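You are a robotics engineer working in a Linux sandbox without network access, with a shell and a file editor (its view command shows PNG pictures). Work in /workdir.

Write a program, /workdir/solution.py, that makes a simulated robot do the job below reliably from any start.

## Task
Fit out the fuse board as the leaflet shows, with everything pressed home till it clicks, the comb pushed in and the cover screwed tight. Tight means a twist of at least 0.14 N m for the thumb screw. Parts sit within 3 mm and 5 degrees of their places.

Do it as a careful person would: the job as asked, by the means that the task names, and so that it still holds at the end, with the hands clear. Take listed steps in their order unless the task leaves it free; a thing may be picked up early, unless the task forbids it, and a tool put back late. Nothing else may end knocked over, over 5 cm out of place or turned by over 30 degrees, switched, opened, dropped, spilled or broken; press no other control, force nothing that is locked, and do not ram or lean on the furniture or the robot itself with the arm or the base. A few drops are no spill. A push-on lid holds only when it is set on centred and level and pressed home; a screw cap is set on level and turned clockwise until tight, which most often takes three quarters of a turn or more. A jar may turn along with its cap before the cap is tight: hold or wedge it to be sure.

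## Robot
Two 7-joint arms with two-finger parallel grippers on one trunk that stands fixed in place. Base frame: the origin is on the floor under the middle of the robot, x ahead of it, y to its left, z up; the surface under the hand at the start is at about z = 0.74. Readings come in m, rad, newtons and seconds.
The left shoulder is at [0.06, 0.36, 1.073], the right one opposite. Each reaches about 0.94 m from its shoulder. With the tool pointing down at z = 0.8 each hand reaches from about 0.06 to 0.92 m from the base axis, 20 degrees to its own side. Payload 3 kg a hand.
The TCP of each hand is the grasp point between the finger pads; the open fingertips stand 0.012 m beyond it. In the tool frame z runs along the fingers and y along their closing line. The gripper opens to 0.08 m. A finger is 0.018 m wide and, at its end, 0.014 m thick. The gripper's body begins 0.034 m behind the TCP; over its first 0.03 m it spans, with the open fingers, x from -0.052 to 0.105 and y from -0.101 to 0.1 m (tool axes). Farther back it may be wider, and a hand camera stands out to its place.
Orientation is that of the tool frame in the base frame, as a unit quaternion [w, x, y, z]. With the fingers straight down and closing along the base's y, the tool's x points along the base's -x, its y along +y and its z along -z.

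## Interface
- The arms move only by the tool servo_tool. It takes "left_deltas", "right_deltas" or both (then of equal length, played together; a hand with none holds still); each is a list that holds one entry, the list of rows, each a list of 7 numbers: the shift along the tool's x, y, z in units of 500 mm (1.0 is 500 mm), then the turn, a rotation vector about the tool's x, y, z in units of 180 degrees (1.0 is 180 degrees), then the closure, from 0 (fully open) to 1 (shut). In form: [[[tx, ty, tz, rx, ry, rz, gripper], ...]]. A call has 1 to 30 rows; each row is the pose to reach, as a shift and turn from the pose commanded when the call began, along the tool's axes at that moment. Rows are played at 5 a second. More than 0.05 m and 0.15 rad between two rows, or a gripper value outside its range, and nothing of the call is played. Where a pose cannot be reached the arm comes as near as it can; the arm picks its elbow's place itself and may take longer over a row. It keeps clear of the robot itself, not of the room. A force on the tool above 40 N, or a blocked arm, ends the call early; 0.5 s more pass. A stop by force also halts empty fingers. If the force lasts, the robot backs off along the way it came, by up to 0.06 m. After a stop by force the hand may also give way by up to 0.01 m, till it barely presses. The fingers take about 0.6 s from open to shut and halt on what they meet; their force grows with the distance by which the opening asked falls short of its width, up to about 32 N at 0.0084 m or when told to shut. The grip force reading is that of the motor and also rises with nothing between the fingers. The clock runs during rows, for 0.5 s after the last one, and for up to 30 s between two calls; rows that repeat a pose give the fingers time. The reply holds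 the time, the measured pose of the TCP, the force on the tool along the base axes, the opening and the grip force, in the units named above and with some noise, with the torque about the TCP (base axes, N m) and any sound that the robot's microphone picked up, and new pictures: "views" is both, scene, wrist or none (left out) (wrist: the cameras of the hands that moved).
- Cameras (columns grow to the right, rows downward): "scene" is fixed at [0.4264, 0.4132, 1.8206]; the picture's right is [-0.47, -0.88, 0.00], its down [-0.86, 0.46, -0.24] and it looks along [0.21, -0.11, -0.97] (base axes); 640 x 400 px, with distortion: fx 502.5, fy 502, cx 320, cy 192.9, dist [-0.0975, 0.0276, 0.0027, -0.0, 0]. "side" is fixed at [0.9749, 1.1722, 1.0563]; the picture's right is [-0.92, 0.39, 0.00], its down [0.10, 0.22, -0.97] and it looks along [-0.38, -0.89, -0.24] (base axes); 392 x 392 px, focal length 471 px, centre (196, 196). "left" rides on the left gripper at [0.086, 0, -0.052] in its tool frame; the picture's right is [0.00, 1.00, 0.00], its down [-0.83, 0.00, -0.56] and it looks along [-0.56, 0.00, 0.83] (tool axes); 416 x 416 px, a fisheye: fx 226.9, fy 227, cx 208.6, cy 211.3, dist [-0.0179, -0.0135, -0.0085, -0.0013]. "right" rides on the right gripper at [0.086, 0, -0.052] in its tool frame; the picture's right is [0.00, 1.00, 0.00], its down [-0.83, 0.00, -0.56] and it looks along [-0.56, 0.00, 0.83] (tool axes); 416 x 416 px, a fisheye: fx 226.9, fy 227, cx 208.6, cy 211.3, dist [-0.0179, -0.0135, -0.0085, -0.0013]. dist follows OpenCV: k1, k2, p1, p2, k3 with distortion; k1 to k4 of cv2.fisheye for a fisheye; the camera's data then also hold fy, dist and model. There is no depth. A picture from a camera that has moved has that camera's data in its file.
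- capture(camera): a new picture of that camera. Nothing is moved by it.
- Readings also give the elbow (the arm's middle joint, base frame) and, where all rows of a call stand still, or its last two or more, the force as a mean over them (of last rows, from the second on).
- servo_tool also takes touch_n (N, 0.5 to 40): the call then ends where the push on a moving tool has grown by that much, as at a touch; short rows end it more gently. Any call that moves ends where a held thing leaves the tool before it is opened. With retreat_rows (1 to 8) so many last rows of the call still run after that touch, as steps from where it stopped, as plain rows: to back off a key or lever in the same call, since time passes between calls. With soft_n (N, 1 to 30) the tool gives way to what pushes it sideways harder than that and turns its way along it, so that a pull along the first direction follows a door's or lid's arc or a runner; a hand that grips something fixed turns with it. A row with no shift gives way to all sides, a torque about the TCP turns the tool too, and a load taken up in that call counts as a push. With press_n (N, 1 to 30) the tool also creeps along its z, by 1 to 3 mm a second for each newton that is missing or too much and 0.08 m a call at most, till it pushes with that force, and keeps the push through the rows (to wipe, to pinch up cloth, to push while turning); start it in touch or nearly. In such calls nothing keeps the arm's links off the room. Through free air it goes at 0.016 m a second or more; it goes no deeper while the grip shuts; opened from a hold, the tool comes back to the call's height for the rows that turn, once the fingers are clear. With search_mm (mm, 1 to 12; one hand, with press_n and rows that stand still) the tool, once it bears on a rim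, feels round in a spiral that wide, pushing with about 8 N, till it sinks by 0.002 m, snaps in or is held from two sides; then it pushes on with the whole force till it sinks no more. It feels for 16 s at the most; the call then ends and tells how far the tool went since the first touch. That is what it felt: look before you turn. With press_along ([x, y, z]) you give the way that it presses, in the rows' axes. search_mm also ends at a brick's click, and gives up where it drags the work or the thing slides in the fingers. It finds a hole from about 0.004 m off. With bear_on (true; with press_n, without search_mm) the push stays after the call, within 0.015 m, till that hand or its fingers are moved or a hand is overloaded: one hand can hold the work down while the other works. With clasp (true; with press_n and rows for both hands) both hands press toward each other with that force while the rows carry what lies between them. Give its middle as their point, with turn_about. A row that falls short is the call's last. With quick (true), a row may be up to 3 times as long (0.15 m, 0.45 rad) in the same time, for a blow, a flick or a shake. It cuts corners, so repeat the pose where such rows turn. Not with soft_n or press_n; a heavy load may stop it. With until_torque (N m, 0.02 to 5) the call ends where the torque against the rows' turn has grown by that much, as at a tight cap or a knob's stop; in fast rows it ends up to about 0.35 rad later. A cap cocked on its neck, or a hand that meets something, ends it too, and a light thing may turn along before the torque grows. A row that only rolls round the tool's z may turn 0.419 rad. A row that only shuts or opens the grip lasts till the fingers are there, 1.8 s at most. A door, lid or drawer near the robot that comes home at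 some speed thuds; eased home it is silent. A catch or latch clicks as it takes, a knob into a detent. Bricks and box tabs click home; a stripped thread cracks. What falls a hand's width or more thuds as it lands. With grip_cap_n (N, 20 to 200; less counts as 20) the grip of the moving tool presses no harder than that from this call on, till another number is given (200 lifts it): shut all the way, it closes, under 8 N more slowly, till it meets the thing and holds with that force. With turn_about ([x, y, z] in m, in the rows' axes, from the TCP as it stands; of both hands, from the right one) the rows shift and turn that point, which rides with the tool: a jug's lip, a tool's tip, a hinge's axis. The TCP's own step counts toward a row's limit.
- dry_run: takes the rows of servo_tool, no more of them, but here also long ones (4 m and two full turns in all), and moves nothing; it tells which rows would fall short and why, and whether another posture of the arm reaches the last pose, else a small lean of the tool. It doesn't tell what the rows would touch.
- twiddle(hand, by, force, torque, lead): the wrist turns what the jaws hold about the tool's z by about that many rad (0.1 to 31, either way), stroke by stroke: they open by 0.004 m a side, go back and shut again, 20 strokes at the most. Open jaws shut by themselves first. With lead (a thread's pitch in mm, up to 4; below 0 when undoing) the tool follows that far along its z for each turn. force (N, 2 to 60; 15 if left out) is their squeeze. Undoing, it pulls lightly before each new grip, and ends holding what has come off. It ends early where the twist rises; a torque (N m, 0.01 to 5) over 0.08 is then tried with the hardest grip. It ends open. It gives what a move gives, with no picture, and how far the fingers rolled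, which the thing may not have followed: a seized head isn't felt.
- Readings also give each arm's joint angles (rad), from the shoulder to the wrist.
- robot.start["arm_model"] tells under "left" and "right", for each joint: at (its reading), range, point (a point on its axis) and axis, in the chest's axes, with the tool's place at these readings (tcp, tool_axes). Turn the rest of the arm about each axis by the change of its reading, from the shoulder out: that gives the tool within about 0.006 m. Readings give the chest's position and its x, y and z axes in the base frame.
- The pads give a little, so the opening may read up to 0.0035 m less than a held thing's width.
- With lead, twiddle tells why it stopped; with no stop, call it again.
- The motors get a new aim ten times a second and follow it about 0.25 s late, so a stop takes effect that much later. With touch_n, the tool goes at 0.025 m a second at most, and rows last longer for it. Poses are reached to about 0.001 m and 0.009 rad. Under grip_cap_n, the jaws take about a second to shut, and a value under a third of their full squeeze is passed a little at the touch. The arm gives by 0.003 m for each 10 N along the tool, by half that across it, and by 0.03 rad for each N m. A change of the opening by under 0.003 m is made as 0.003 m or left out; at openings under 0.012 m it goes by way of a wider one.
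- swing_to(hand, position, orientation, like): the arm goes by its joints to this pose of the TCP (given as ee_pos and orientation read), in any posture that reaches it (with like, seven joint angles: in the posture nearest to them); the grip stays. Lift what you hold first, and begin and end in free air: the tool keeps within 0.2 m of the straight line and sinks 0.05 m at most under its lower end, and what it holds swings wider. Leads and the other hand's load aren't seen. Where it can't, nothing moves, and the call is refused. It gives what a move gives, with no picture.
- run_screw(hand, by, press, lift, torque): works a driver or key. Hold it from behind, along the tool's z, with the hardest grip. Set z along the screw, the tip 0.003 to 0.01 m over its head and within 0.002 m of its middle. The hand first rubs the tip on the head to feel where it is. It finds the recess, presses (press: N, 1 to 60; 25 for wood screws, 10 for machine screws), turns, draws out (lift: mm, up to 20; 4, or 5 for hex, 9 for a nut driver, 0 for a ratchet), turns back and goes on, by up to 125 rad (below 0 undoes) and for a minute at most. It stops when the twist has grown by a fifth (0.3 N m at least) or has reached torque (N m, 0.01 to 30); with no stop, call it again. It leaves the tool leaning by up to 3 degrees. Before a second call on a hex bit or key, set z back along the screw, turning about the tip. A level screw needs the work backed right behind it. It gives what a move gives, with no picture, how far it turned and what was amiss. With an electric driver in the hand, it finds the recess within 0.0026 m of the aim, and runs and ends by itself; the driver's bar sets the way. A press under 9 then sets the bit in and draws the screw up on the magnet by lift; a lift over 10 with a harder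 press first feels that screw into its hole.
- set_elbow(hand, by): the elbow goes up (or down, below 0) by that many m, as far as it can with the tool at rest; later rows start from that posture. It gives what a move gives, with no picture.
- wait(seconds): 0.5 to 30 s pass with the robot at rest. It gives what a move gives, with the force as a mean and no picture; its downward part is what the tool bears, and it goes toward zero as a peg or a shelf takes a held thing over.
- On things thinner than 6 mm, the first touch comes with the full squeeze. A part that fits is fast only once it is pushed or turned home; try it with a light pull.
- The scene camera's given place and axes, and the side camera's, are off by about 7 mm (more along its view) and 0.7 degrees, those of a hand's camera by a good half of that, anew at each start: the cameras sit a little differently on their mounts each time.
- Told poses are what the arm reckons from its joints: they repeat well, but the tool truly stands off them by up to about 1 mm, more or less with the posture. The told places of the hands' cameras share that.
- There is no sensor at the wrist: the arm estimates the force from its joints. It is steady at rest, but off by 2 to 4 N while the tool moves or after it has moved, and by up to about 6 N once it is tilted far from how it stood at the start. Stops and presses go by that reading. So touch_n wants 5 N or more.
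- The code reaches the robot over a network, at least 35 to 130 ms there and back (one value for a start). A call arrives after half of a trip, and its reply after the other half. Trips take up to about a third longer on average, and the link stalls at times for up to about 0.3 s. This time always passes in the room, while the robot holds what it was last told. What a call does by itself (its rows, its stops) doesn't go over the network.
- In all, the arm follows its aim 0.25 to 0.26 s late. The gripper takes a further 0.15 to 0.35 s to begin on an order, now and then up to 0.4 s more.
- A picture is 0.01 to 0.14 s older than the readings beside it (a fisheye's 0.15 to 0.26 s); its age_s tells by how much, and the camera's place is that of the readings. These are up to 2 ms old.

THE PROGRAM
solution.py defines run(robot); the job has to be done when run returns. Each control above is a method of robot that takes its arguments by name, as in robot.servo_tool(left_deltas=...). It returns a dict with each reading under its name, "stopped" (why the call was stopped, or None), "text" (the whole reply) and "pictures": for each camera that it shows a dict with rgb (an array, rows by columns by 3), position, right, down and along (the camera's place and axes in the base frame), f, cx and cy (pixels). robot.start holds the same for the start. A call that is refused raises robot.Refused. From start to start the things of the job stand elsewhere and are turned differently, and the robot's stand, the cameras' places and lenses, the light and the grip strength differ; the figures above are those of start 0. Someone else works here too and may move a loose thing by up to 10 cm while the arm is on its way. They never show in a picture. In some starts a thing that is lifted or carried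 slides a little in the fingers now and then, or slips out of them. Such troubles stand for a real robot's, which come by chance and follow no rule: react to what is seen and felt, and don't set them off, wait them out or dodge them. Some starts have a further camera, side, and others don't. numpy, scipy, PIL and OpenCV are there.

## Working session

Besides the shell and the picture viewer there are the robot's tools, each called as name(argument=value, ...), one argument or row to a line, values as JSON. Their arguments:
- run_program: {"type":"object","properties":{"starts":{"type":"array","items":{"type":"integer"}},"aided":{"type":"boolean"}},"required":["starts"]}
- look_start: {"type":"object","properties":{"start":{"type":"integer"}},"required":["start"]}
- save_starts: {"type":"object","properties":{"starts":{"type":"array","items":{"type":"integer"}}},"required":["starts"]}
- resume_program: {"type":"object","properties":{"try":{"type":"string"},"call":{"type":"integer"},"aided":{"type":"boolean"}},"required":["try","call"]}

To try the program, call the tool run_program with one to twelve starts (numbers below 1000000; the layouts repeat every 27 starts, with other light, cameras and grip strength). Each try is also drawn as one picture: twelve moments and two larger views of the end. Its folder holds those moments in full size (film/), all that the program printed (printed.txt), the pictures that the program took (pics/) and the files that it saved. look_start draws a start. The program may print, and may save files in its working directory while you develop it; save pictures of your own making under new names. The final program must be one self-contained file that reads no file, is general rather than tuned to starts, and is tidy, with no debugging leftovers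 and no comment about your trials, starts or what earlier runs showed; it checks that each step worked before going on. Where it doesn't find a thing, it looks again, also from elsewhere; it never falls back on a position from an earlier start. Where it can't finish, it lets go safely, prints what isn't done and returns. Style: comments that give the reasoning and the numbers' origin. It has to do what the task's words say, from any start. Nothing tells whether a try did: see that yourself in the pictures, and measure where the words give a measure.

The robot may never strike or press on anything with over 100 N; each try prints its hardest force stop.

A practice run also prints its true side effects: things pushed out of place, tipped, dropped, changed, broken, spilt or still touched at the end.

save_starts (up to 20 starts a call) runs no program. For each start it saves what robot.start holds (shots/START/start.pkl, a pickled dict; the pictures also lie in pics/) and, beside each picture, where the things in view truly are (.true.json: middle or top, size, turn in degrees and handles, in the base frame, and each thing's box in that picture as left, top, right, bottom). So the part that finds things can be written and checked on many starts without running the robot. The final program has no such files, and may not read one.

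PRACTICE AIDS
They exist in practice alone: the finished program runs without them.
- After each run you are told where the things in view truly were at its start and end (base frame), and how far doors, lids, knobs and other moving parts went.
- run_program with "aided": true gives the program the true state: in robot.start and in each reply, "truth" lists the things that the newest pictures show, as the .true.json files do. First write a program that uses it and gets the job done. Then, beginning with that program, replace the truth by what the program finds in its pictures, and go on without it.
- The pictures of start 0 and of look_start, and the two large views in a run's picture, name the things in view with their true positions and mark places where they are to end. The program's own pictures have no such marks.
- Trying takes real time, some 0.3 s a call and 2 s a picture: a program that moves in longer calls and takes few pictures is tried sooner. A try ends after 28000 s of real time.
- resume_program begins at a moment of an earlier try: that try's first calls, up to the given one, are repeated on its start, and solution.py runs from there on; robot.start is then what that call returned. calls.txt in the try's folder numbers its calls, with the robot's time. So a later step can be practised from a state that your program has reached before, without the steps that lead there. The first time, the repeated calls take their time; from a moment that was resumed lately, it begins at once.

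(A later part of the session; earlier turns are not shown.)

```bash
cd /workdir; wc -l src/*.py dev/*.py; ls runs | tail -20
```

```text
    67 src/10_geometry.py
   218 src/20_shapes.py
   116 src/30_parts.py
   220 src/40_camera.py
   337 src/50_search.py
   169 src/60_arm.py
   221 src/65_kit.py
   339 src/70_scene.py
   303 src/75_plan.py
   538 src/80_job.py
    43 dev/ba0.py
    34 dev/base0.py
    59 dev/cam.py
    67 dev/dbg.py
    19 dev/e1.py
    25 dev/e2.py
    23 dev/e3.py
    39 dev/e4.py
    42 dev/e5.py
    23 dev/e6.py
    19 dev/e7.py
    22 dev/f1.py
    27 dev/f2.py
    18 dev/f3.py
    83 dev/fitlib.py
     6 dev/fits.py
    28 dev/h1.py
    19 dev/h2.py
    22 dev/h3.py
    13 dev/h4.py
    13 dev/h5.py
    45 dev/hand1.py
    52 dev/hand2.py
    24 dev/holdlib.py
    25 dev/holdset.py
    10 dev/hs.py
    12 dev/leaf.py
    10 dev/leaf2.py
    30 dev/lib.py
     1 dev/m1.py
    11 dev/m2.py
    13 dev/m3.py
    10 dev/m4.py
     4 dev/m5.py
    38 dev/m6.py
    19 dev/map.py
    40 dev/mc.py
     9 dev/mk.py
    12 dev/mont.py
    10 dev/o1.py
    13 dev/o2.py
    42 dev/off.py
    35 dev/p1.py
    39 dev/reg.py
     3 dev/regv.py
    11 dev/rv.py
    21 dev/s1.py
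    16 dev/s2.py
    14 dev/show.py
    12 dev/slips.py
    15 dev/t1.py
    15 dev/t10.py
    16 dev/t11.py
     4 dev/t2.py
    19 dev/t3.py
    17 dev/t4.py
    30 dev/t5.py
     8 dev/t6.py
    19 dev/t7.py
    12 dev/t8.py
    15 dev/t9.py
    18 dev/tab.py
  3941 total
025_start0
026_start0
027_start12
027_start21
027_start23
027_start6
027_start7
027_start9
028_start1
028_start24
028_start25
028_start26
028_start4
028_start8
029_start11
029_start13
029_start16
029_start17
029_start2
029_start25
```

```bash
cd /workdir; cat src/50_search.py
```

```text
# --------------------------------------------------------------------------------------
# Finding things. A pose is good when it explains pixels that the known things do not.
# --------------------------------------------------------------------------------------

EDGE = len(PAINTS)  # an edge in the picture is treated like one more paint
FACES = [spin(), spin(x=np.pi), spin(x=np.pi / 2), spin(x=-np.pi / 2), spin(y=np.pi / 2), spin(y=-np.pi / 2)]


def slants(count=90):
    """Turns that bring evenly spread sides of a thing to the top (a Fibonacci spiral)."""
    return [spin(y=np.arccos(1 - 2 * (k + 0.5) / count)) @ spin(z=2.39996 * k) for k in range(count)]


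def look_alikes(shape):
    """The quarter and half turns about its bulk after which a shape fills about the same room."""
    size, middle = shape.high - shape.low, shift(*shape.skin[0].mean(0))
    turns = [face @ spin(z=k * np.pi / 2) for face in FACES for k in range(4)]
    return [middle @ turn @ inverse(middle) for turn in turns
            if np.linalg.norm(abs(turn[:3, :3]) @ size - size) < 0.3 * np.linalg.norm(size)]


def balance(camera, views):
    """Sets the camera's gains so that the bench's wood, the warmest third of the room, looks usual."""
    rgb = np.concatenate([v.smooth[v.sight()[::2, ::2].ravel() > 1][::3] for v in views])
    colour = tint(rgb)
    lit = colour[:, 2] > np.percentile(colour[:, 2], 25)
    warm = lit & (colour[:, 0] > np.percentile(colour[lit, 0], 65))
    for _ in range(4):
        warm = (abs(colour - np.median(colour[warm], 0)) < (0.08, 0.04, 0.5)).all(1)
    # From high up the hand shades the bench less, and the wood looks a tenth brighter.
    camera.gain = 1.1 * RGB[PAINT["wood"]] / np.median(rgb[warm], 0)


class Layer:
    """One view on the coarse grid, with what the known things should look like in it."""

    def __init__(self, view):
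        self.view, self.pose = view, view.pose
        self.eye = self.pose[:3, 3]
        self.rays = view.camera.grid_rays @ self.pose[:3, :3].T
        self.match = view.match()
        self.edges, self.fresh = view.edginess(), np.ones(len(self.rays))
        self.sight = view.sight()[::2, ::2].ravel()
        self.depth = (self.eye[2] - BENCH + 4 * MM) / np.maximum(-self.rays[:, 2], 1e-3)
        self.explained = self.match[PAINT["wood"]].copy()

    def explain(self, shape, T):
        depth, paint, _ = cast([(shape, T)], self.eye, self.rays)
        near = np.flatnonzero(depth < self.depth)
        printed = np.isin(paint[near], PRINTED)
        self.depth[near], self.explained[near] = depth[near], np.maximum(self.match[paint[near], near], printed)
        # The thing's own edges and print are no sign of another thing.
        index, distance = self.lookup(apply(T, shape.points))
        known = np.zeros((self.view.camera.coarse,) * 2, np.uint8)
        known.flat[np.r_[near[printed], index[distance < self.depth[index] + 6 * MM]]] = 1
        self.fresh[cv2.dilate(known, np.ones((3, 3))).ravel() > 0] = 0.2

    def lookup(self, points):
        """The coarse pixel of each point, and its distance: endless where it is out of sight."""
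        camera = self.view.camera
        local = apply(inverse(self.pose).astype(np.float32), points)
        pixels = np.clip(camera.pixels(local) / 2 + 0.5, 0, camera.coarse - 1).astype(np.int32)
        index = pixels[..., 1] * camera.coarse + pixels[..., 0]
        distance = np.sqrt(np.einsum("...k,...k", local, local))
        return index, np.where(distance < self.sight[index], distance, np.inf)

    def news(self, paint):
        """How much better this paint explains each pixel than the known things do."""
        return self.edges * self.fresh if paint == EDGE else self.match[paint] - 0.7 * self.explained


class Bench:
    """A map of the bench top around the box: where the pictures show wood at its height."""

    STEP, SIZE = 10 * MM, 120

    def __init__(self, search, box):
        size = self.SIZE, self.SIZE
        self.low = box[:2, 3] - self.STEP * self.SIZE / 2
        cells = np.indices(size).reshape(2, -1).T * self.STEP + self.low
        self.points = np.c_[cells, np.full(len(cells), BENCH)]
        wood, bright_wood, seen = np.zeros((3, len(cells)))
        for layer in search.layers:
            index, distance = layer.lookup(self.points)
            shows = distance < np.minimum(layer.depth[index], 0.8)
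            # Parts of the floor have the wood's hue, but only half its brightness.
            bright = (tint(layer.view.smooth[index] * layer.view.camera.gain)[:, 2] - 4.2) / 0.3
            wood += shows * layer.match[PAINT["wood"], index]
            bright_wood += shows * layer.match[PAINT["wood"], index] * bright.clip(0, 1)
            seen += shows
        wood, bright_wood, seen = (a.reshape(size) for a in (wood, bright_wood, seen))
        slopes = np.stack(np.gradient(bright_wood / (seen + 1e-9)), -1) * ndimage.binary_erosion(seen)[..., None]

        def edge(bearing):
            """The line across this bearing where the wood ends most clearly: for how many cells, and how far off."""
            outward = spin(z=bearing * DEG)[:2, 0]
            lines = np.rint((cells - box[:2, 3]) @ outward / self.STEP).astype(int).clip(0)
            drops = np.convolve(np.bincount(lines, -slopes.reshape(-1, 2) @ outward), (0.5, 1, 0.5), "same")
            drops[:15] = 0  # nearer than the box's corners
            return (drops.max(), drops.argmax() * self.STEP) if drops.max() > 15 else (0, 1)

        # The top is a rectangle; a side that shows no edge runs on out of reach.
        edges = np.array([edge(bearing) for bearing in range(360)]).reshape(4, 90, 2)
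        yaw = edges[..., 0].sum(0).argmax()
        ahead, behind = edges[:, yaw, 1].reshape(2, 2)
        self.frame = shift(*box[:3, 3]) @ spin(z=yaw * DEG) @ shift(*(ahead - behind) / 2)
        self.halves = (ahead + behind) / 2
        # What the known things hide is bare once they are gone. Closing takes out splashes of paint.
        bare = ndimage.binary_closing(wood >= 0.55 * seen, iterations=2)
        self.room = np.minimum(ndimage.distance_transform_edt(bare).ravel() * self.STEP, self.margin(self.points))

    def margin(self, points):
        """How far inside the bench's edge each point is."""
        offsets = (points[..., :2] - self.frame[:2, 3]) @ self.frame[:2, :2]
        return (self.halves - abs(offsets)).min(-1)


class Search:
    """Looks for things in a set of pictures, given the (shape, pose) of those already known."""

    def __init__(self, views, known=()):
        self.layers = [Layer(view) for view in views]
        self.known = []
        for shape, T in known:
            self.explain(shape, T)

    def explain(self, shape, T):
        self.known.append((shape, T))
        for layer in self.layers:
            layer.explain(shape, T)

    def nearest(self, shape, T, count=5):
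        """The layers that show most of this shape from closest by."""
        points = apply(T, shape.skin[0][:30])
        nearness = np.array([np.mean(1 / layer.lookup(points)[1]) for layer in self.layers])
        return [self.layers[i] for i in np.argsort(-nearness)[:count] if nearness[i] > 0.7]

    def shows(self, shape, T):
        """Whether at least two of the pictures have a good part of this shape in plain view."""
        points = apply(T, shape.skin[0][:100])
        lookups = [(layer, *layer.lookup(points)) for layer in self.layers]
        return sum(np.mean(distance < np.minimum(layer.depth[index], 0.45)) > 0.6
                   for layer, index, distance in lookups) > 1

    def set_region(self, middle, reach, height, step, floor=BENCH):
        """Lays a grid of voxels over a level square, and notes where each one shows."""
        self.low, self.step = np.array([*(middle[:2] - reach), floor]), step
        self.counts = np.ceil(np.array([2 * reach, 2 * reach, height]) / step).astype(int)
        voxels = np.indices(self.counts[::-1], np.float32).reshape(3, -1)[::-1].T * np.float32(step) + np.float32(self.low)
        self.shown = []
        for layer in self.layers:
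            # Slice by slice, and in short numbers, to spare the memory.
            index, distance = map(np.concatenate, zip(*map(layer.lookup, np.split(voxels, self.counts[2]))))
            seen = distance < 0.65
            self.shown.append((seen, index[seen].astype(np.uint16), distance[seen].astype(np.float16)))

    def volumes(self, paints):
        """Per paint, the news at each voxel: the mean over the views, near ones counting more."""
        sums = np.zeros((len(paints), self.counts.prod()), np.float32)
        total = np.full(self.counts.prod(), 0.5, np.float32)
        for layer, (seen, index, distance) in zip(self.layers, self.shown):
            seen, index, distance = np.flatnonzero(seen), index.astype(int), distance.astype(np.float32)
            weight = (distance < np.float32(layer.depth + self.step)[index]) / distance
            total[seen] += weight
            for row, paint in zip(sums, paints):
                row[seen] += weight * layer.news(paint)[index]
        return dict(zip(paints, (sums / total).reshape(-1, *self.counts[::-1])))

    def template(self, shape, slant):
        """(paint, weight of each point, points about the shape's middle) for a slanted shape."""
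        points, paints, facing = shape.skin
        shows = facing @ slant[2, :3] > -0.5
        shares = np.bincount(paints[shows]) / shows.sum()
        weights = np.sqrt(shares) * (shares > 0.01)
        groups = [(p, weights[p] / weights.sum(), points[shows & (paints == p)][:int(15 + 50 * shares[p])])
                  for p in np.flatnonzero(weights)]
        # Without air around it, a shape would fit anywhere inside a larger thing of its colour.
        around = shape.points + 2.5 * self.step * unit((shape.points - shape.middle))
        around = around[shape.distances(around).min(0) > self.step]
        groups += [(shares.argmax(), -0.6, around[::len(around) // 50 + 1]),
                   (EDGE, 0.4, shape.points[::len(shape.points) // 50 + 1])]
        return [(p, w / len(points), (points - shape.middle) @ slant[:3, :3].T) for p, w, points in groups]

    def guesses(self, shape, slants, levels, allowed, count, crowd):
        """The best few poses by the voxels' news, for all turns about the vertical."""
        step, found = self.step, []
        templates = [self.template(shape, slant) for slant in slants]
        volumes = self.volumes(sorted({group[0] for template in templates for group in template}))
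        pad = int(np.linalg.norm(shape.high - shape.middle) / step) + 3
        nx, ny, nz = self.counts
        tallest = max(np.ptp(shape.corners @ slant[2, :3]) for slant in slants)
        more = max(0, int(tallest / step) + 4 + levels - nz)
        padded = {p: np.pad(v, ((0, more), (pad, pad), (pad, pad))) for p, v in volumes.items()}
        xs, ys = np.meshgrid(*(self.low[k] + step * np.arange(self.counts[k]) for k in (0, 1)))
        forbidden = np.where(allowed(np.dstack([xs, ys, np.full_like(xs, BENCH)])), 0, -9).astype(np.float32)
        turns = 18 if len(slants) > 10 else int(np.clip(4 * shape.radius / step, 24, 72))
        for slant, template in zip(slants, templates):
            height = -((shape.corners - shape.middle) @ slant[2, :3]).min()
            for yaw in np.arange(turns) * 2 * np.pi / turns:
                turn = spin(z=yaw)
                score = np.tile(forbidden, (levels, 1, 1))
                for paint, weight, points in template:
                    cells = np.rint((apply(turn, points) + height * UP) / step).astype(int) + (pad, pad, 0)
                    score += weight * sum(padded[paint][z:z + levels, y:y + ny, x:x + nx]
                                          for x, y, z in np.maximum(cells, 0).tolist())
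                for _ in range(4):
                    z, y, x = np.unravel_index(score.argmax(), score.shape)
                    middle = self.low + step * np.array([x, y, z]) + height * UP
                    found.append((score[z, y, x], shift(*middle) @ turn @ slant @ shift(*-shape.middle)))
                    score[:, max(y - pad // 2, 0):y + pad // 2 + 1, max(x - pad // 2, 0):x + pad // 2 + 1] = -9
        # No single place may take up all the guesses, and nothing hangs in the air.
        chosen, middles = [], np.zeros((0, 3))
        below = Relief(self.known, step) if levels > 1 else None
        for score, T in sorted(found, key=lambda f: -f[0]):
            middle = apply(T, shape.middle)
            neighbours = (np.linalg.norm(middles - middle, axis=1) < shape.radius).sum()
            if (len(chosen) < count and score > -4 and neighbours < count / crowd
                    and (not below or below.headroom(shape, T[:3, :3], T[None, :3, 3])[0] < 2.5 * step)):
                chosen.append(T)
                middles = np.r_[middles, [middle]]
        return chosen

    def colour_gain(self, shape, T):
        """How much of its outline the shape explains anew, and whether its mark fits (0 to 1).

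        Small coloured patches tell the parts apart, so they count for more than their area.
        """
        gains, areas = np.zeros((2, len(PAINTS)))
        marked, marks, surroundings = 0.4 * 2, 2, [np.zeros(4)]
        main = np.bincount(shape.skin[1]).argmax()
        for layer in self.nearest(shape, T):
            depth, paint, _ = cast([(shape, T)], layer.eye, layer.rays)
            covered = np.flatnonzero(depth < layer.sight)
            shown = covered[depth[covered] < layer.depth[covered] + 2 * MM]
            match = layer.match[paint[shown], shown]
            weight = depth[shown]
            areas += np.bincount(paint[covered], depth[covered], len(PAINTS))
            gains += np.bincount(paint[shown], weight * (match - 0.7 * layer.explained[shown]), len(PAINTS))
            # A narrow strip of the mark's colour is blurred into its neighbours, and counts for little.
            inner = cv2.blur(np.float32(paint == shape.mark).reshape(layer.view.camera.coarse, -1), (3, 3)).ravel()[shown] ** 4
            marked, marks = marked + inner @ match, marks + inner.sum()
            outline = (depth < layer.sight).reshape(layer.view.camera.coarse, -1).astype(np.uint8)
            ring = (cv2.dilate(outline, np.ones((7, 7))) > cv2.dilate(outline, np.ones((3, 3)))).ravel()
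            ring = np.flatnonzero(ring & (layer.sight > 1))
            surroundings.append(np.maximum(layer.match[main, ring] - layer.explained[ring], 0))
        weights = np.sqrt(areas) + 1e-9
        gain = (gains / weights).sum() / weights.sum() - 0.7 * np.concatenate(surroundings).mean()
        return gain, min(1, marked / marks / 0.4)

    def edge_marks(self, shape, T):
        """For each visible edge point: how well a picture shows it, and whether that is news (both 0 to 1)."""
        marks = [np.zeros((2, 0))]
        for layer in self.nearest(shape, T):
            edges = Edges(layer.view, shape, T, self.known)
            if len(edges.points):
                offset, weight, _ = edges.measure(T, 2)
                marks.append([weight * np.exp(-offset ** 2), layer.fresh[layer.lookup(apply(T, edges.points))[0]]])
        return np.concatenate(marks, 1)

    def edge_support(self, shape, T):
        """The share of the shape's visible edges that the pictures show within a pixel."""
        shown = self.edge_marks(shape, T)[0]
        return shown.sum() / (len(shown) + 5)

    def gap(self, shape, T):
        """How far the shape hangs above the bench and the known things; below zero, how deep it is in them."""
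        points = apply(T, shape.points)
        gaps = [points[:, 2].min() - BENCH]
        for other, X in self.known:
            gaps += [other.distances(apply(inverse(X), points)).min(), shape.distances(apply(inverse(T) @ X, other.skin[0])).min()]
        return min(gaps)

    def refine(self, shape, T, slack, reaches=(6, 4, 3, 2, 1.5)):
        views = [layer.view for layer in self.nearest(shape, T)]
        return fit(shape, T, views, self.known, slack, reaches=reaches)

    def polish(self, shape, T, axes, frame=None):
        """Shifts and turns the shape in ever smaller steps for as long as its colours fit better.

        The axes (0 to 2 shift, 3 to 5 turn) are those of `frame`, as in `fit`.
        """
        best = np.prod(self.colour_gain(shape, T))
        for size in shape.radius * np.array([0.16, 0.08, 0.04, 0.02]):
            for axis, sign in itertools.product(axes * 2, (-1, 1)):
                change = np.eye(6)[axis] * sign * size
                for _ in range(4):
                    pivot = shift(*apply(T, shape.middle)) if frame is None else frame
                    moved = pivot @ pose(change[:3], change[3:] / shape.radius) @ inverse(pivot) @ T
                    gain = np.prod(self.colour_gain(shape, moved))
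                    if gain <= best:
                        break
                    best, T = gain, moved
        return T

    def merit(self, shape, T):
        gain, marked = self.colour_gain(shape, T)
        return (gain + self.edge_support(shape, T)) * marked

    def worths(self, shape, poses):
        """For comparing poses: the two factors of each one's merit. As a share, the edges' support would
        favour a pose that hides its edges. Here each point counts by how far it beats chance, 0.3."""
        marks = [self.edge_marks(shape, T) for T in poses]
        evidence = np.array([(shown - 0.3) @ fresh for shown, fresh in marks]) / (max(m.shape[1] for m in marks) + 5)
        gains, marked = np.transpose([self.colour_gain(shape, T) for T in poses])
        return gains + 0.3 + evidence, marked

    def relocate(self, shape, T):
        """The merit and the pose of a shape that is expected within a few millimetres of T."""
        near = self.refine(shape, T, LYING)
        if self.edge_support(shape, near) < 0.5:
            far = self.refine(shape, T, LYING, (16, 12, 9, 6, 4, 3, 2, 1.5))
            near = max(near, far, key=lambda X: self.edge_support(shape, X))
        return self.merit(shape, near), near

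    def find(self, shape, slants, allowed, levels=1, count=4):
        """The merit and the pose of the best place for this shape, of so many guesses that are fitted.

        With one level it lies on the region's floor; with more, it may be up to that many voxels above.
        """
        guesses = self.guesses(shape, slants, levels, allowed, 40 * min(levels, 3), 4 if levels == 1 else 2)
        guesses.sort(key=lambda T: -np.prod(self.colour_gain(shape, T)))
        slack, axes = (LYING, [0, 1, 5]) if levels == 1 else (LOOSE, [0, 1, 2, 3, 4, 5])

        def fitted(poses):
            return [T for T in (self.refine(shape, T, slack) for T in poses) if allowed(apply(T, shape.middle))]

        found = [pose()] + fitted(guesses[:count])
        if max(self.merit(shape, T) for T in found) < 1:
            # In doubt, the first guesses get a better fit, and the best one of each other place its chance.
            middles = np.array([apply(T, shape.middle) for T in guesses])
            elsewhere = [T for k, T in enumerate(guesses)
                         if k >= count and np.linalg.norm(middles[:k] - middles[k], axis=1).min() > shape.radius]
            found += fitted([self.polish(shape, T, axes) for T in guesses[:2]] + elsewhere[:4])
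        T = found[np.prod(self.worths(shape, found), 0).argmax()]
        return self.merit(shape, T), T
```

```bash
cd /workdir; cat src/70_scene.py
```

```text
# --------------------------------------------------------------------------------------
# What is known about the bench, and how the left hand gets about in it and looks at it.
# --------------------------------------------------------------------------------------

FULL = BENCH + 82 * MM  # the top of the full box; of the things as they are laid out, only the leaflet is higher
COVER_TOP = 64.5 * MM  # above the bench, once the cover is on
OVER_LEAFLET = BENCH + 0.33
# Merits: a thing in plain view has 1.2 to 1.6 at its true pose, one in shade or before its own
# colour 0.7 and more. On its wrong side it may reach 1.3, and at a wrong place 0.5.
SURE, LIKELY, FOUND = 1.4, 1.15, 0.6
GRIPPED = (0.01, 0.0003, 0.01, 0.01, 0.2, 0.01)  # a held part can only slide and turn between the pads
LENT = (0.01, 0.002, 0.01, 0.015, 0.2, 0.015)  # seen from the other arm, the errors of both add to that
COMPASS = np.array([spin(z=k * np.pi / 8)[:3, 0] for k in range(16)])
LEVELS = 20  # voxels of 4 mm, up to the top of the full box


class Scene:
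    def __init__(self, robot):
        self.robot = robot
        self.arm, self.helper = Arm(robot, "left"), Arm(robot, "right")
        self.camera = Camera(robot.start["pictures"]["left"])
        self.box, self.leaflet = Thing("box", box_shape()), Thing("leaflet", leaflet_shape())
        self.rack = Thing("rack", rack_shape())
        self.parts = leaflet_order(self.box)
        self.bench = None
        self.reserved = []  # (shape, pose) of the hand where it needs room, which is to be kept free
        self.held = None  # the part in the hand
        self.in_hand = None  # and its pose in the tool frame
        self.lent = self.in_helper = None  # the same for the right hand
        self.chance = np.random.default_rng(0)  # so that a second look comes from other sides

    def known(self, *without):
        return [t for t in (self.box, self.leaflet, self.rack, *self.parts)
                if t.pose is not None and t not in (self.held, self.lent, *without)]

    def solids(self, *without):
        return [(t.shape, t.pose) for t in self.known(*without)]

    def missing(self):
        return [p for p in self.parts if p.pose is None and not p.home]

    def is_covered(self):
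        return any(p.home for p in self.parts if isinstance(p, Cover))

    # Getting about

    def body(self, tool):
        """The hand, and what it holds, as (shape, pose)."""
        hand = hand_shape(round(self.arm.opening / MM)), tool
        return [hand] + ([(self.held.shape, tool @ self.in_hand)] if self.held else [])

    def cruise(self):
        """A height that clears all but the leaflet. A part that has fallen may lie on top of the others."""
        tops = [apply(T, shape.corners)[:, 2].max() for shape, T in self.solids(self.leaflet)]
        return max([FULL] + tops + [FULL + p.shape.radius for p in self.missing() if p.guess is not None]) + 13 * MM

    def above(self, tool, level=None):
        """The tool raised or lowered so that all that moves with it is just above the things, or a level."""
        level = level or self.cruise()
        return shift(z=level - min(apply(T, s.corners)[:, 2].min() for s, T in self.body(tool))) @ tool

    def is_free(self, tool, relief):
        return all(relief.headroom(shape, T[:3, :3], T[None, :3, 3])[0] > 2 * MM for shape, T in self.body(tool))

    def rise(self, level=None):
        """Goes up to above the things. Where there is room, a held part is drawn in from the bench's
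        edge on the way: if it should fall, it has to stay on the bench."""
        way, top = [self.arm.pose], self.above(self.arm.pose, level)[2, 3]
        relief = Relief(self.solids(), 10 * MM) if self.held else None
        while (left := top - way[-1][2, 3]) > 3 * MM:
            T = way[-1]
            if self.held:
                aside = [X for X in (shift(*step) @ T for step in 25 * MM * COMPASS) if self.is_free(X, relief)]
                T = max([T] + aside, key=lambda X: min(self.bench.margin(apply(X @ self.in_hand, self.held.shape.middle)), 0.12))
            way.append(shift(z=min(left, 16 * MM)) @ T)
        if way[1:]:
            self.arm.follow(way[1:])

    def travel(self, goal):
        """Goes to a pose above the things, bending the way round the leaflet where needed."""
        route = [max(T, self.above(T), key=lambda X: X[2, 3]) for T in self.arm.route(goal)[:-1]] + [goal]
        wide, narrow = (Relief(self.solids(), gap) for gap in (12 * MM, 1 * MM))
        if not self.is_free(goal, narrow):
            raise NoWay("the hand has no room at a pose")
        bulge = np.sqrt(np.sin(np.pi * np.arange(1, len(route) + 1) / len(route)).clip(0))
        away = -self.leaflet.pose[:3, 1] if self.leaflet.pose is not None else UP
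        for relief, detour in itertools.product((wide, narrow), (0, 0.03, 0.06, 0.1, 0.15)):
            way = [shift(*(share * detour * away)) @ T for share, T in zip(bulge, route)]
            if all(self.is_free(T, relief) for T in way[:-1]):
                return self.arm.move(*way)
        raise NoWay("there is no free way")

    def descend(self, goal, force=8):
        """Goes to a pose among the things, feeling its way. Returns how far it stayed short."""
        stopped = self.arm.follow([goal], touch_n=force)
        if stopped and "changed by as much" not in stopped:
            raise Setback(stopped)
        return np.linalg.norm(goal[:3, 3] - self.arm.pose[:3, 3])

    # Looking

    def look(self):
        """A picture from where the hand is. It also shows whether a held part has slid."""
        picture = self.robot.capture(camera="left")["pictures"]["left"]
        hand = [(hand_shape(round(self.arm.opening / MM), False), self.arm.pose)]
        if self.held:
            self.check_hold(View(self.camera, picture, hand))
        return View(self.camera, picture, hand + self.body(self.arm.pose)[1:])

    def look_from(self, tools, count=99):
        """Pictures from so many of the poses as can be reached."""
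        views = []
        for tool in tools:
            if len(views) < count:
                with contextlib.suppress(NoWay):
                    self.travel(max(tool, self.above(tool), key=lambda T: T[2, 3]))
                    views.append(self.look())
        return views

    def viewpoint(self, point, height, turn):
        """A tool pose above a point, drawn in to where the arm is at ease."""
        shoulder = self.arm.points[0, :2]
        bearing = np.arctan2(*(point[:2] - shoulder)[::-1])
        radius = np.clip(np.linalg.norm(point[:2] - shoulder), 0.37, 0.76)
        return shift(*shoulder, BENCH + height) @ spin(z=bearing) @ shift(x=radius) @ spin(z=turn) @ DOWN

    def overview(self, turn):
        """Pictures of all that the left arm can reach, from above the leaflet's top."""
        stops = (0.45, 30), (0.7, 22), (0.7, 0), (0.45, 0), (0.45, -30), (0.45, -55), (0.7, -45), (0.7, -22)
        points = [self.arm.points[0] + spin(z=bearing * DEG)[:3, 0] * radius for radius, bearing in stops]
        return self.look_from([self.viewpoint(point, 0.34, turn) for point in points])

    def look_round(self, point):
        """Pictures of a place from four sides; from higher up where the leaflet is in the way."""
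        views = []
        for turn in (np.array([-135, -45, 45, 135]) + self.chance.uniform(-10, 10, 4)) * DEG:
            # The camera looks ahead of the fingers, so the hand stands back a little.
            views += self.look_from([self.viewpoint(point, height, turn) @ shift(x=back) for height, back in
                                     ((0.16, 0.04), (0.16, 0), (0.24, 0.04), (0.24, 0), (0.34, 0))], 1)
        return views

    def look_at_box(self):
        """Measures the box from over each end, as the hand stands when it holds the cover."""
        stops = (100, 90), (-100, 90), (0, 0), (0, 180)
        self.measure(self.box, self.look_from(
            [self.box.pose @ shift_mm(x, -10, 130) @ spin(z=turn * DEG) @ DOWN for x, turn in stops], 2))

    def measure(self, thing, views):
        """Refines a thing's pose by new pictures. If they do not show it there, it is lost."""
        search = Search(views, self.solids(thing))
        if thing is self.box and not search.nearest(thing.shape, thing.pose):
            return  # the camera looks away from it
        merit, T = search.relocate(thing.shape, thing.pose)
        note("measure", thing.name, merit=merit, edges=search.edge_support(thing.shape, T), moved=mm(inverse(thing.pose) @ T))
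        snap(views, thing.shape, T, self.solids(thing))
        # The box fills the picture, so its colours fit even when it has been moved: edges decide.
        if merit < FOUND or thing is self.box and search.edge_support(thing.shape, T) < 0.3:
            raise thing.lose("is not where it was")
        thing.pose = T

    def find_held(self, search, shape, tool, expected, slack):
        """The merit and the pose of a shape between the pads of the hand at `tool`."""
        def settle(T):
            T = fit(shape, T, [layer.view for layer in search.layers], search.known, slack, tool)
            return search.merit(shape, T), T

        # It keeps its place unless another one fits clearly better.
        merit, T = settle(expected)
        turns = (0,) if search.edge_support(shape, T) > 0.45 else (0, -35, 35, -70, 70)
        slid = [settle(search.polish(shape, tool @ spin(y=turn * DEG) @ inverse(tool) @ expected, [2, 4, 0], tool))
                for turn in turns]
        return max([(merit + 0.12, T)] + slid, key=lambda found: found[0])

    def check_hold(self, view):
        """Finds the held part between the fingers. If it has slid, the step has to be thought over."""
        shape, tool = self.held.shape, self.arm.pose
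        search, expected = Search([view], self.solids()), tool @ self.in_hand
        merit, T = self.find_held(search, shape, tool, expected, GRIPPED)
        distance, angle = apart(*(X @ shift(*shape.middle) for X in (expected, T)))
        (before, _, shown), (after, _, _) = (view.find(apply(inverse(view.pose) @ X, shape.points)) for X in (expected, T))
        drift = np.median(np.linalg.norm(after - before, axis=1)[shown]) if shown.any() else 0
        note("hold", self.held.name, merit=merit, edges=search.edge_support(shape, T), drift=drift, moved=mm(inverse(tool) @ T @ inverse(self.in_hand)))
        snap([view], shape, T, search.known)
        # One picture tells a small part's pose only to 3 pixels, or to 3 mm and 4 degrees: under
        # that, the pose from before the grip is the better one.
        has_slid = drift > 3 and (distance > 3 * MM or angle > 4 * DEG)
        if has_slid or isinstance(self.held, Cover):
            self.in_hand = inverse(tool) @ T
        if has_slid:
            raise Setback(f"the {self.held.name} has slid in the fingers")

    # Finding

    def on_bench(self, points):
        """Whether points are over the bench. The leaflet is left out, as it shows pictures of the parts."""
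        local = apply(inverse(self.leaflet.pose), points)
        return (self.bench.margin(points) > 0) & ((local[..., 1] < 15 * MM) | (abs(local[..., 0]) > self.leaflet.shape.high[0]))

    def survey(self):
        """Finds the box, calibrates the camera on it, and then finds everything else."""
        box, leaflet = self.box, self.leaflet
        self.rise(OVER_LEAFLET)
        self.camera.error, views = np.eye(4), []
        for turn in (0, 90 * DEG, -60 * DEG):
            box.pose = leaflet.pose = None
            views += self.overview(turn)
            balance(self.camera, views)
            search = Search(views)
            search.set_region(np.array([0.7, 0.3]), 0.55, 0.27, 12 * MM)
            merits = []
            for thing in (box, leaflet):
                merit, thing.pose = search.find(thing.shape, thing.lies, lambda points: points[..., 0] > 0)
                search.explain(thing.shape, thing.pose)
                merits.append(merit)
            note("survey", merits=np.round(merits, 2).tolist())
            if min(merits) > FOUND:
                break
        else:
            raise Setback("the box or the leaflet was not found")

        # x, y, z in the box's frame, the tool's turn, and its lean about its x and y.
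        stops = ((0, -60, 340, 90, 0, 0), (0, -10, 170, 90, 0, 0), (0, -20, 130, 170, 0, 0), (0, -20, 130, 10, 0, 0),
                 (0, -30, 135, 90, 25, 0), (0, -30, 135, 90, -25, 0), (0, -60, 130, 90, 0, 25), (0, 0, 130, 90, 0, -20))
        close = self.look_from([box.pose @ shift_mm(x, y, z) @ spin(z=turn * DEG) @ DOWN @ spin(x=a * DEG, y=b * DEG)
                                for x, y, z, turn, a, b in stops])
        box.pose = calibrate(self.camera, box.shape, box.pose, close, self.solids(box))
        self.measure(box, close)
        search = Search(views + close, self.solids(leaflet))
        leaflet.pose = search.refine(leaflet.shape, leaflet.pose, LYING)
        search.explain(leaflet.shape, leaflet.pose)
        self.bench = Bench(search, box.pose)
        self.find_standing(search)
        self.bench = Bench(search, box.pose)

    def find_standing(self, search):
        """Finds the parts that stand on the bench; large ones first, as they could hide small ones."""
        def order(part):
            return isinstance(part, Plug), part.shape.mark == PAINT["grey"], -np.prod(part.shape.high - part.shape.low)

        search.set_region(self.box.middle(), 0.52, 0.085, 4 * MM)
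        merit, T = search.find(rack_shape(RACK_HOLES), FACES[:1], self.on_bench)
        note("found rack", merit=merit, at=mm(T))
        # These pictures are from far off, and each find is looked at again before it is gripped.
        if merit > FOUND / 2:
            self.rack.pose = T
            search.explain(rack_shape(RACK_HOLES), T)
            for screw, x in zip((p for p in self.parts if isinstance(p, Screw)), RACK_HOLES):
                screw.pose = T @ shift_mm(x, 0, 6)
        for part in sorted((p for p in self.parts if not isinstance(p, Screw)), key=order):
            merit, T = search.find(part.shape, FACES[:1], self.on_bench)
            note("found", part.name, merit=merit, at=mm(T))
            if merit > FOUND / 2:
                part.pose = T
                search.explain(part.shape, T)

    def seek(self, search, thing, point):
        """The merit and the pose of a thing that may have fallen anyhow near this point."""
        def best():
            worths = np.prod(search.worths(shape, found), 0)
            # What is at rest neither hangs in the air nor is sunk into something.
            worths -= np.clip([(abs(search.gap(shape, T)) / MM - 2.5) / 25 for T in found], 0, 0.3)
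            worths[0] += 0.08
            note("worths", found=[(round(m, 2), mm(T).tolist()) for m, T in zip(worths, found) if m > worths.max() - 0.25])
            return worths.max(), found[worths.argmax()]

        def on_cover(points):
            local = abs(apply(inverse(self.box.pose), points)[..., :2])
            return (local < self.box.shape.high[:2]).all(-1) & (local[..., 1] > 28 * MM)

        shape, step = thing.shape, max(4 * MM, thing.shape.radius / 20)
        search.set_region(point, 0.22, 0.15, step)
        merit, T = search.find(shape, thing.lies, self.on_bench)
        if not thing.loose:
            return merit, T
        # Flat on the bench is the likeliest, and is measured best. It may also be about where it
        # was, or lie on something, or lean against it.
        found = [T, search.refine(shape, search.relocate(shape, thing.guess)[1], LOOSE)]
        levels = round(LEVELS * 4 * MM / step)
        if best()[0] < SURE:
            found.append(search.find(shape, thing.lies, self.on_bench, levels, 12)[1])
        if best()[0] < LIKELY and self.is_covered() and self.box.pose is not None:
            search.set_region(self.box.middle(), 0.16, 0.06, 2.5 * MM, BENCH + COVER_TOP)
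            found.append(search.find(shape, thing.lies, on_cover, 1, 40)[1])
        if best()[0] < LIKELY:
            search.set_region(apply(best()[1], shape.middle), shape.radius + 0.04, 0.15, step)
            found.append(search.find(shape, slants(), self.on_bench, levels, 12)[1])
        T = best()[1]
        found += [search.refine(shape, T @ turn, LOOSE, (9, 6, 4, 3, 2, 1.5)) for turn in look_alikes(shape)]
        note("seek", thing.name, found=[(round(best()[0], 2), mm(best()[1]).tolist())])
        return best()

    def review(self, point):
        """Looks round a point, checks the known things there, and seeks those that are missing."""
        views = self.look_round(point)
        keep(self, views, point)
        parts = [p for p in self.parts if not p.home and p is not self.held]
        # Large things come first, as they hide and carry the small ones.
        for things in ([p for p in parts if isinstance(p, Cover)], [self.box], [p for p in parts if not isinstance(p, Cover)]):
            search = Search(views, self.solids(*things))
            # Nothing else looks like the box, and it has to be found even if it is half hidden.
            enough = 0.7 * FOUND if self.box in things else FOUND
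            for thing in things:
                if thing.pose is not None and search.shows(thing.shape, thing.pose):
                    merit, thing.pose = search.relocate(thing.shape, thing.pose)
                    note("review", thing.name, merit=merit)
                    if merit < enough:
                        thing.lose("has been moved")
            for thing in things:
                if thing.pose is not None:
                    search.explain(thing.shape, thing.pose)
            for thing in things:
                if thing.pose is None and thing.guess is not None and np.linalg.norm((thing.middle() - point)[:2]) < 0.25:
                    merit, T = self.seek(search, thing, point)
                    snap(views, thing.shape, T, search.known, 4)
                    if merit > enough:
                        thing.pose, thing.guess = T, None
                        search.explain(thing.shape, T)

    def find_again(self, thing):
        """Looks for a thing where it was last, and then all over the bench."""
        def untried(points):
            return np.all([self.on_bench(points)] + [np.linalg.norm(points[..., :2] - place[:2], axis=-1) > 0.08
                                                     for place in thing.not_at], 0)

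        last = thing.guess
        if last is not None:
            self.review(thing.middle())
        if thing.pose is None:
            search = Search(self.overview(self.chance.uniform(-1.5, 1.5)), self.solids())
            search.set_region(self.bench.points.mean(0), 0.55, 0.1, max(4 * MM, thing.shape.radius / 20))
            levels = 3 if isinstance(thing, Screw) else 1  # it may stand in the rack
            thing.guess = search.find(thing.shape, thing.lies, untried, levels)[1]
            thing.not_at.append(thing.middle())
            self.review(thing.middle())
        if thing.pose is None:
            thing.guess = last
            raise Setback(f"the {thing.name} was not found")
```

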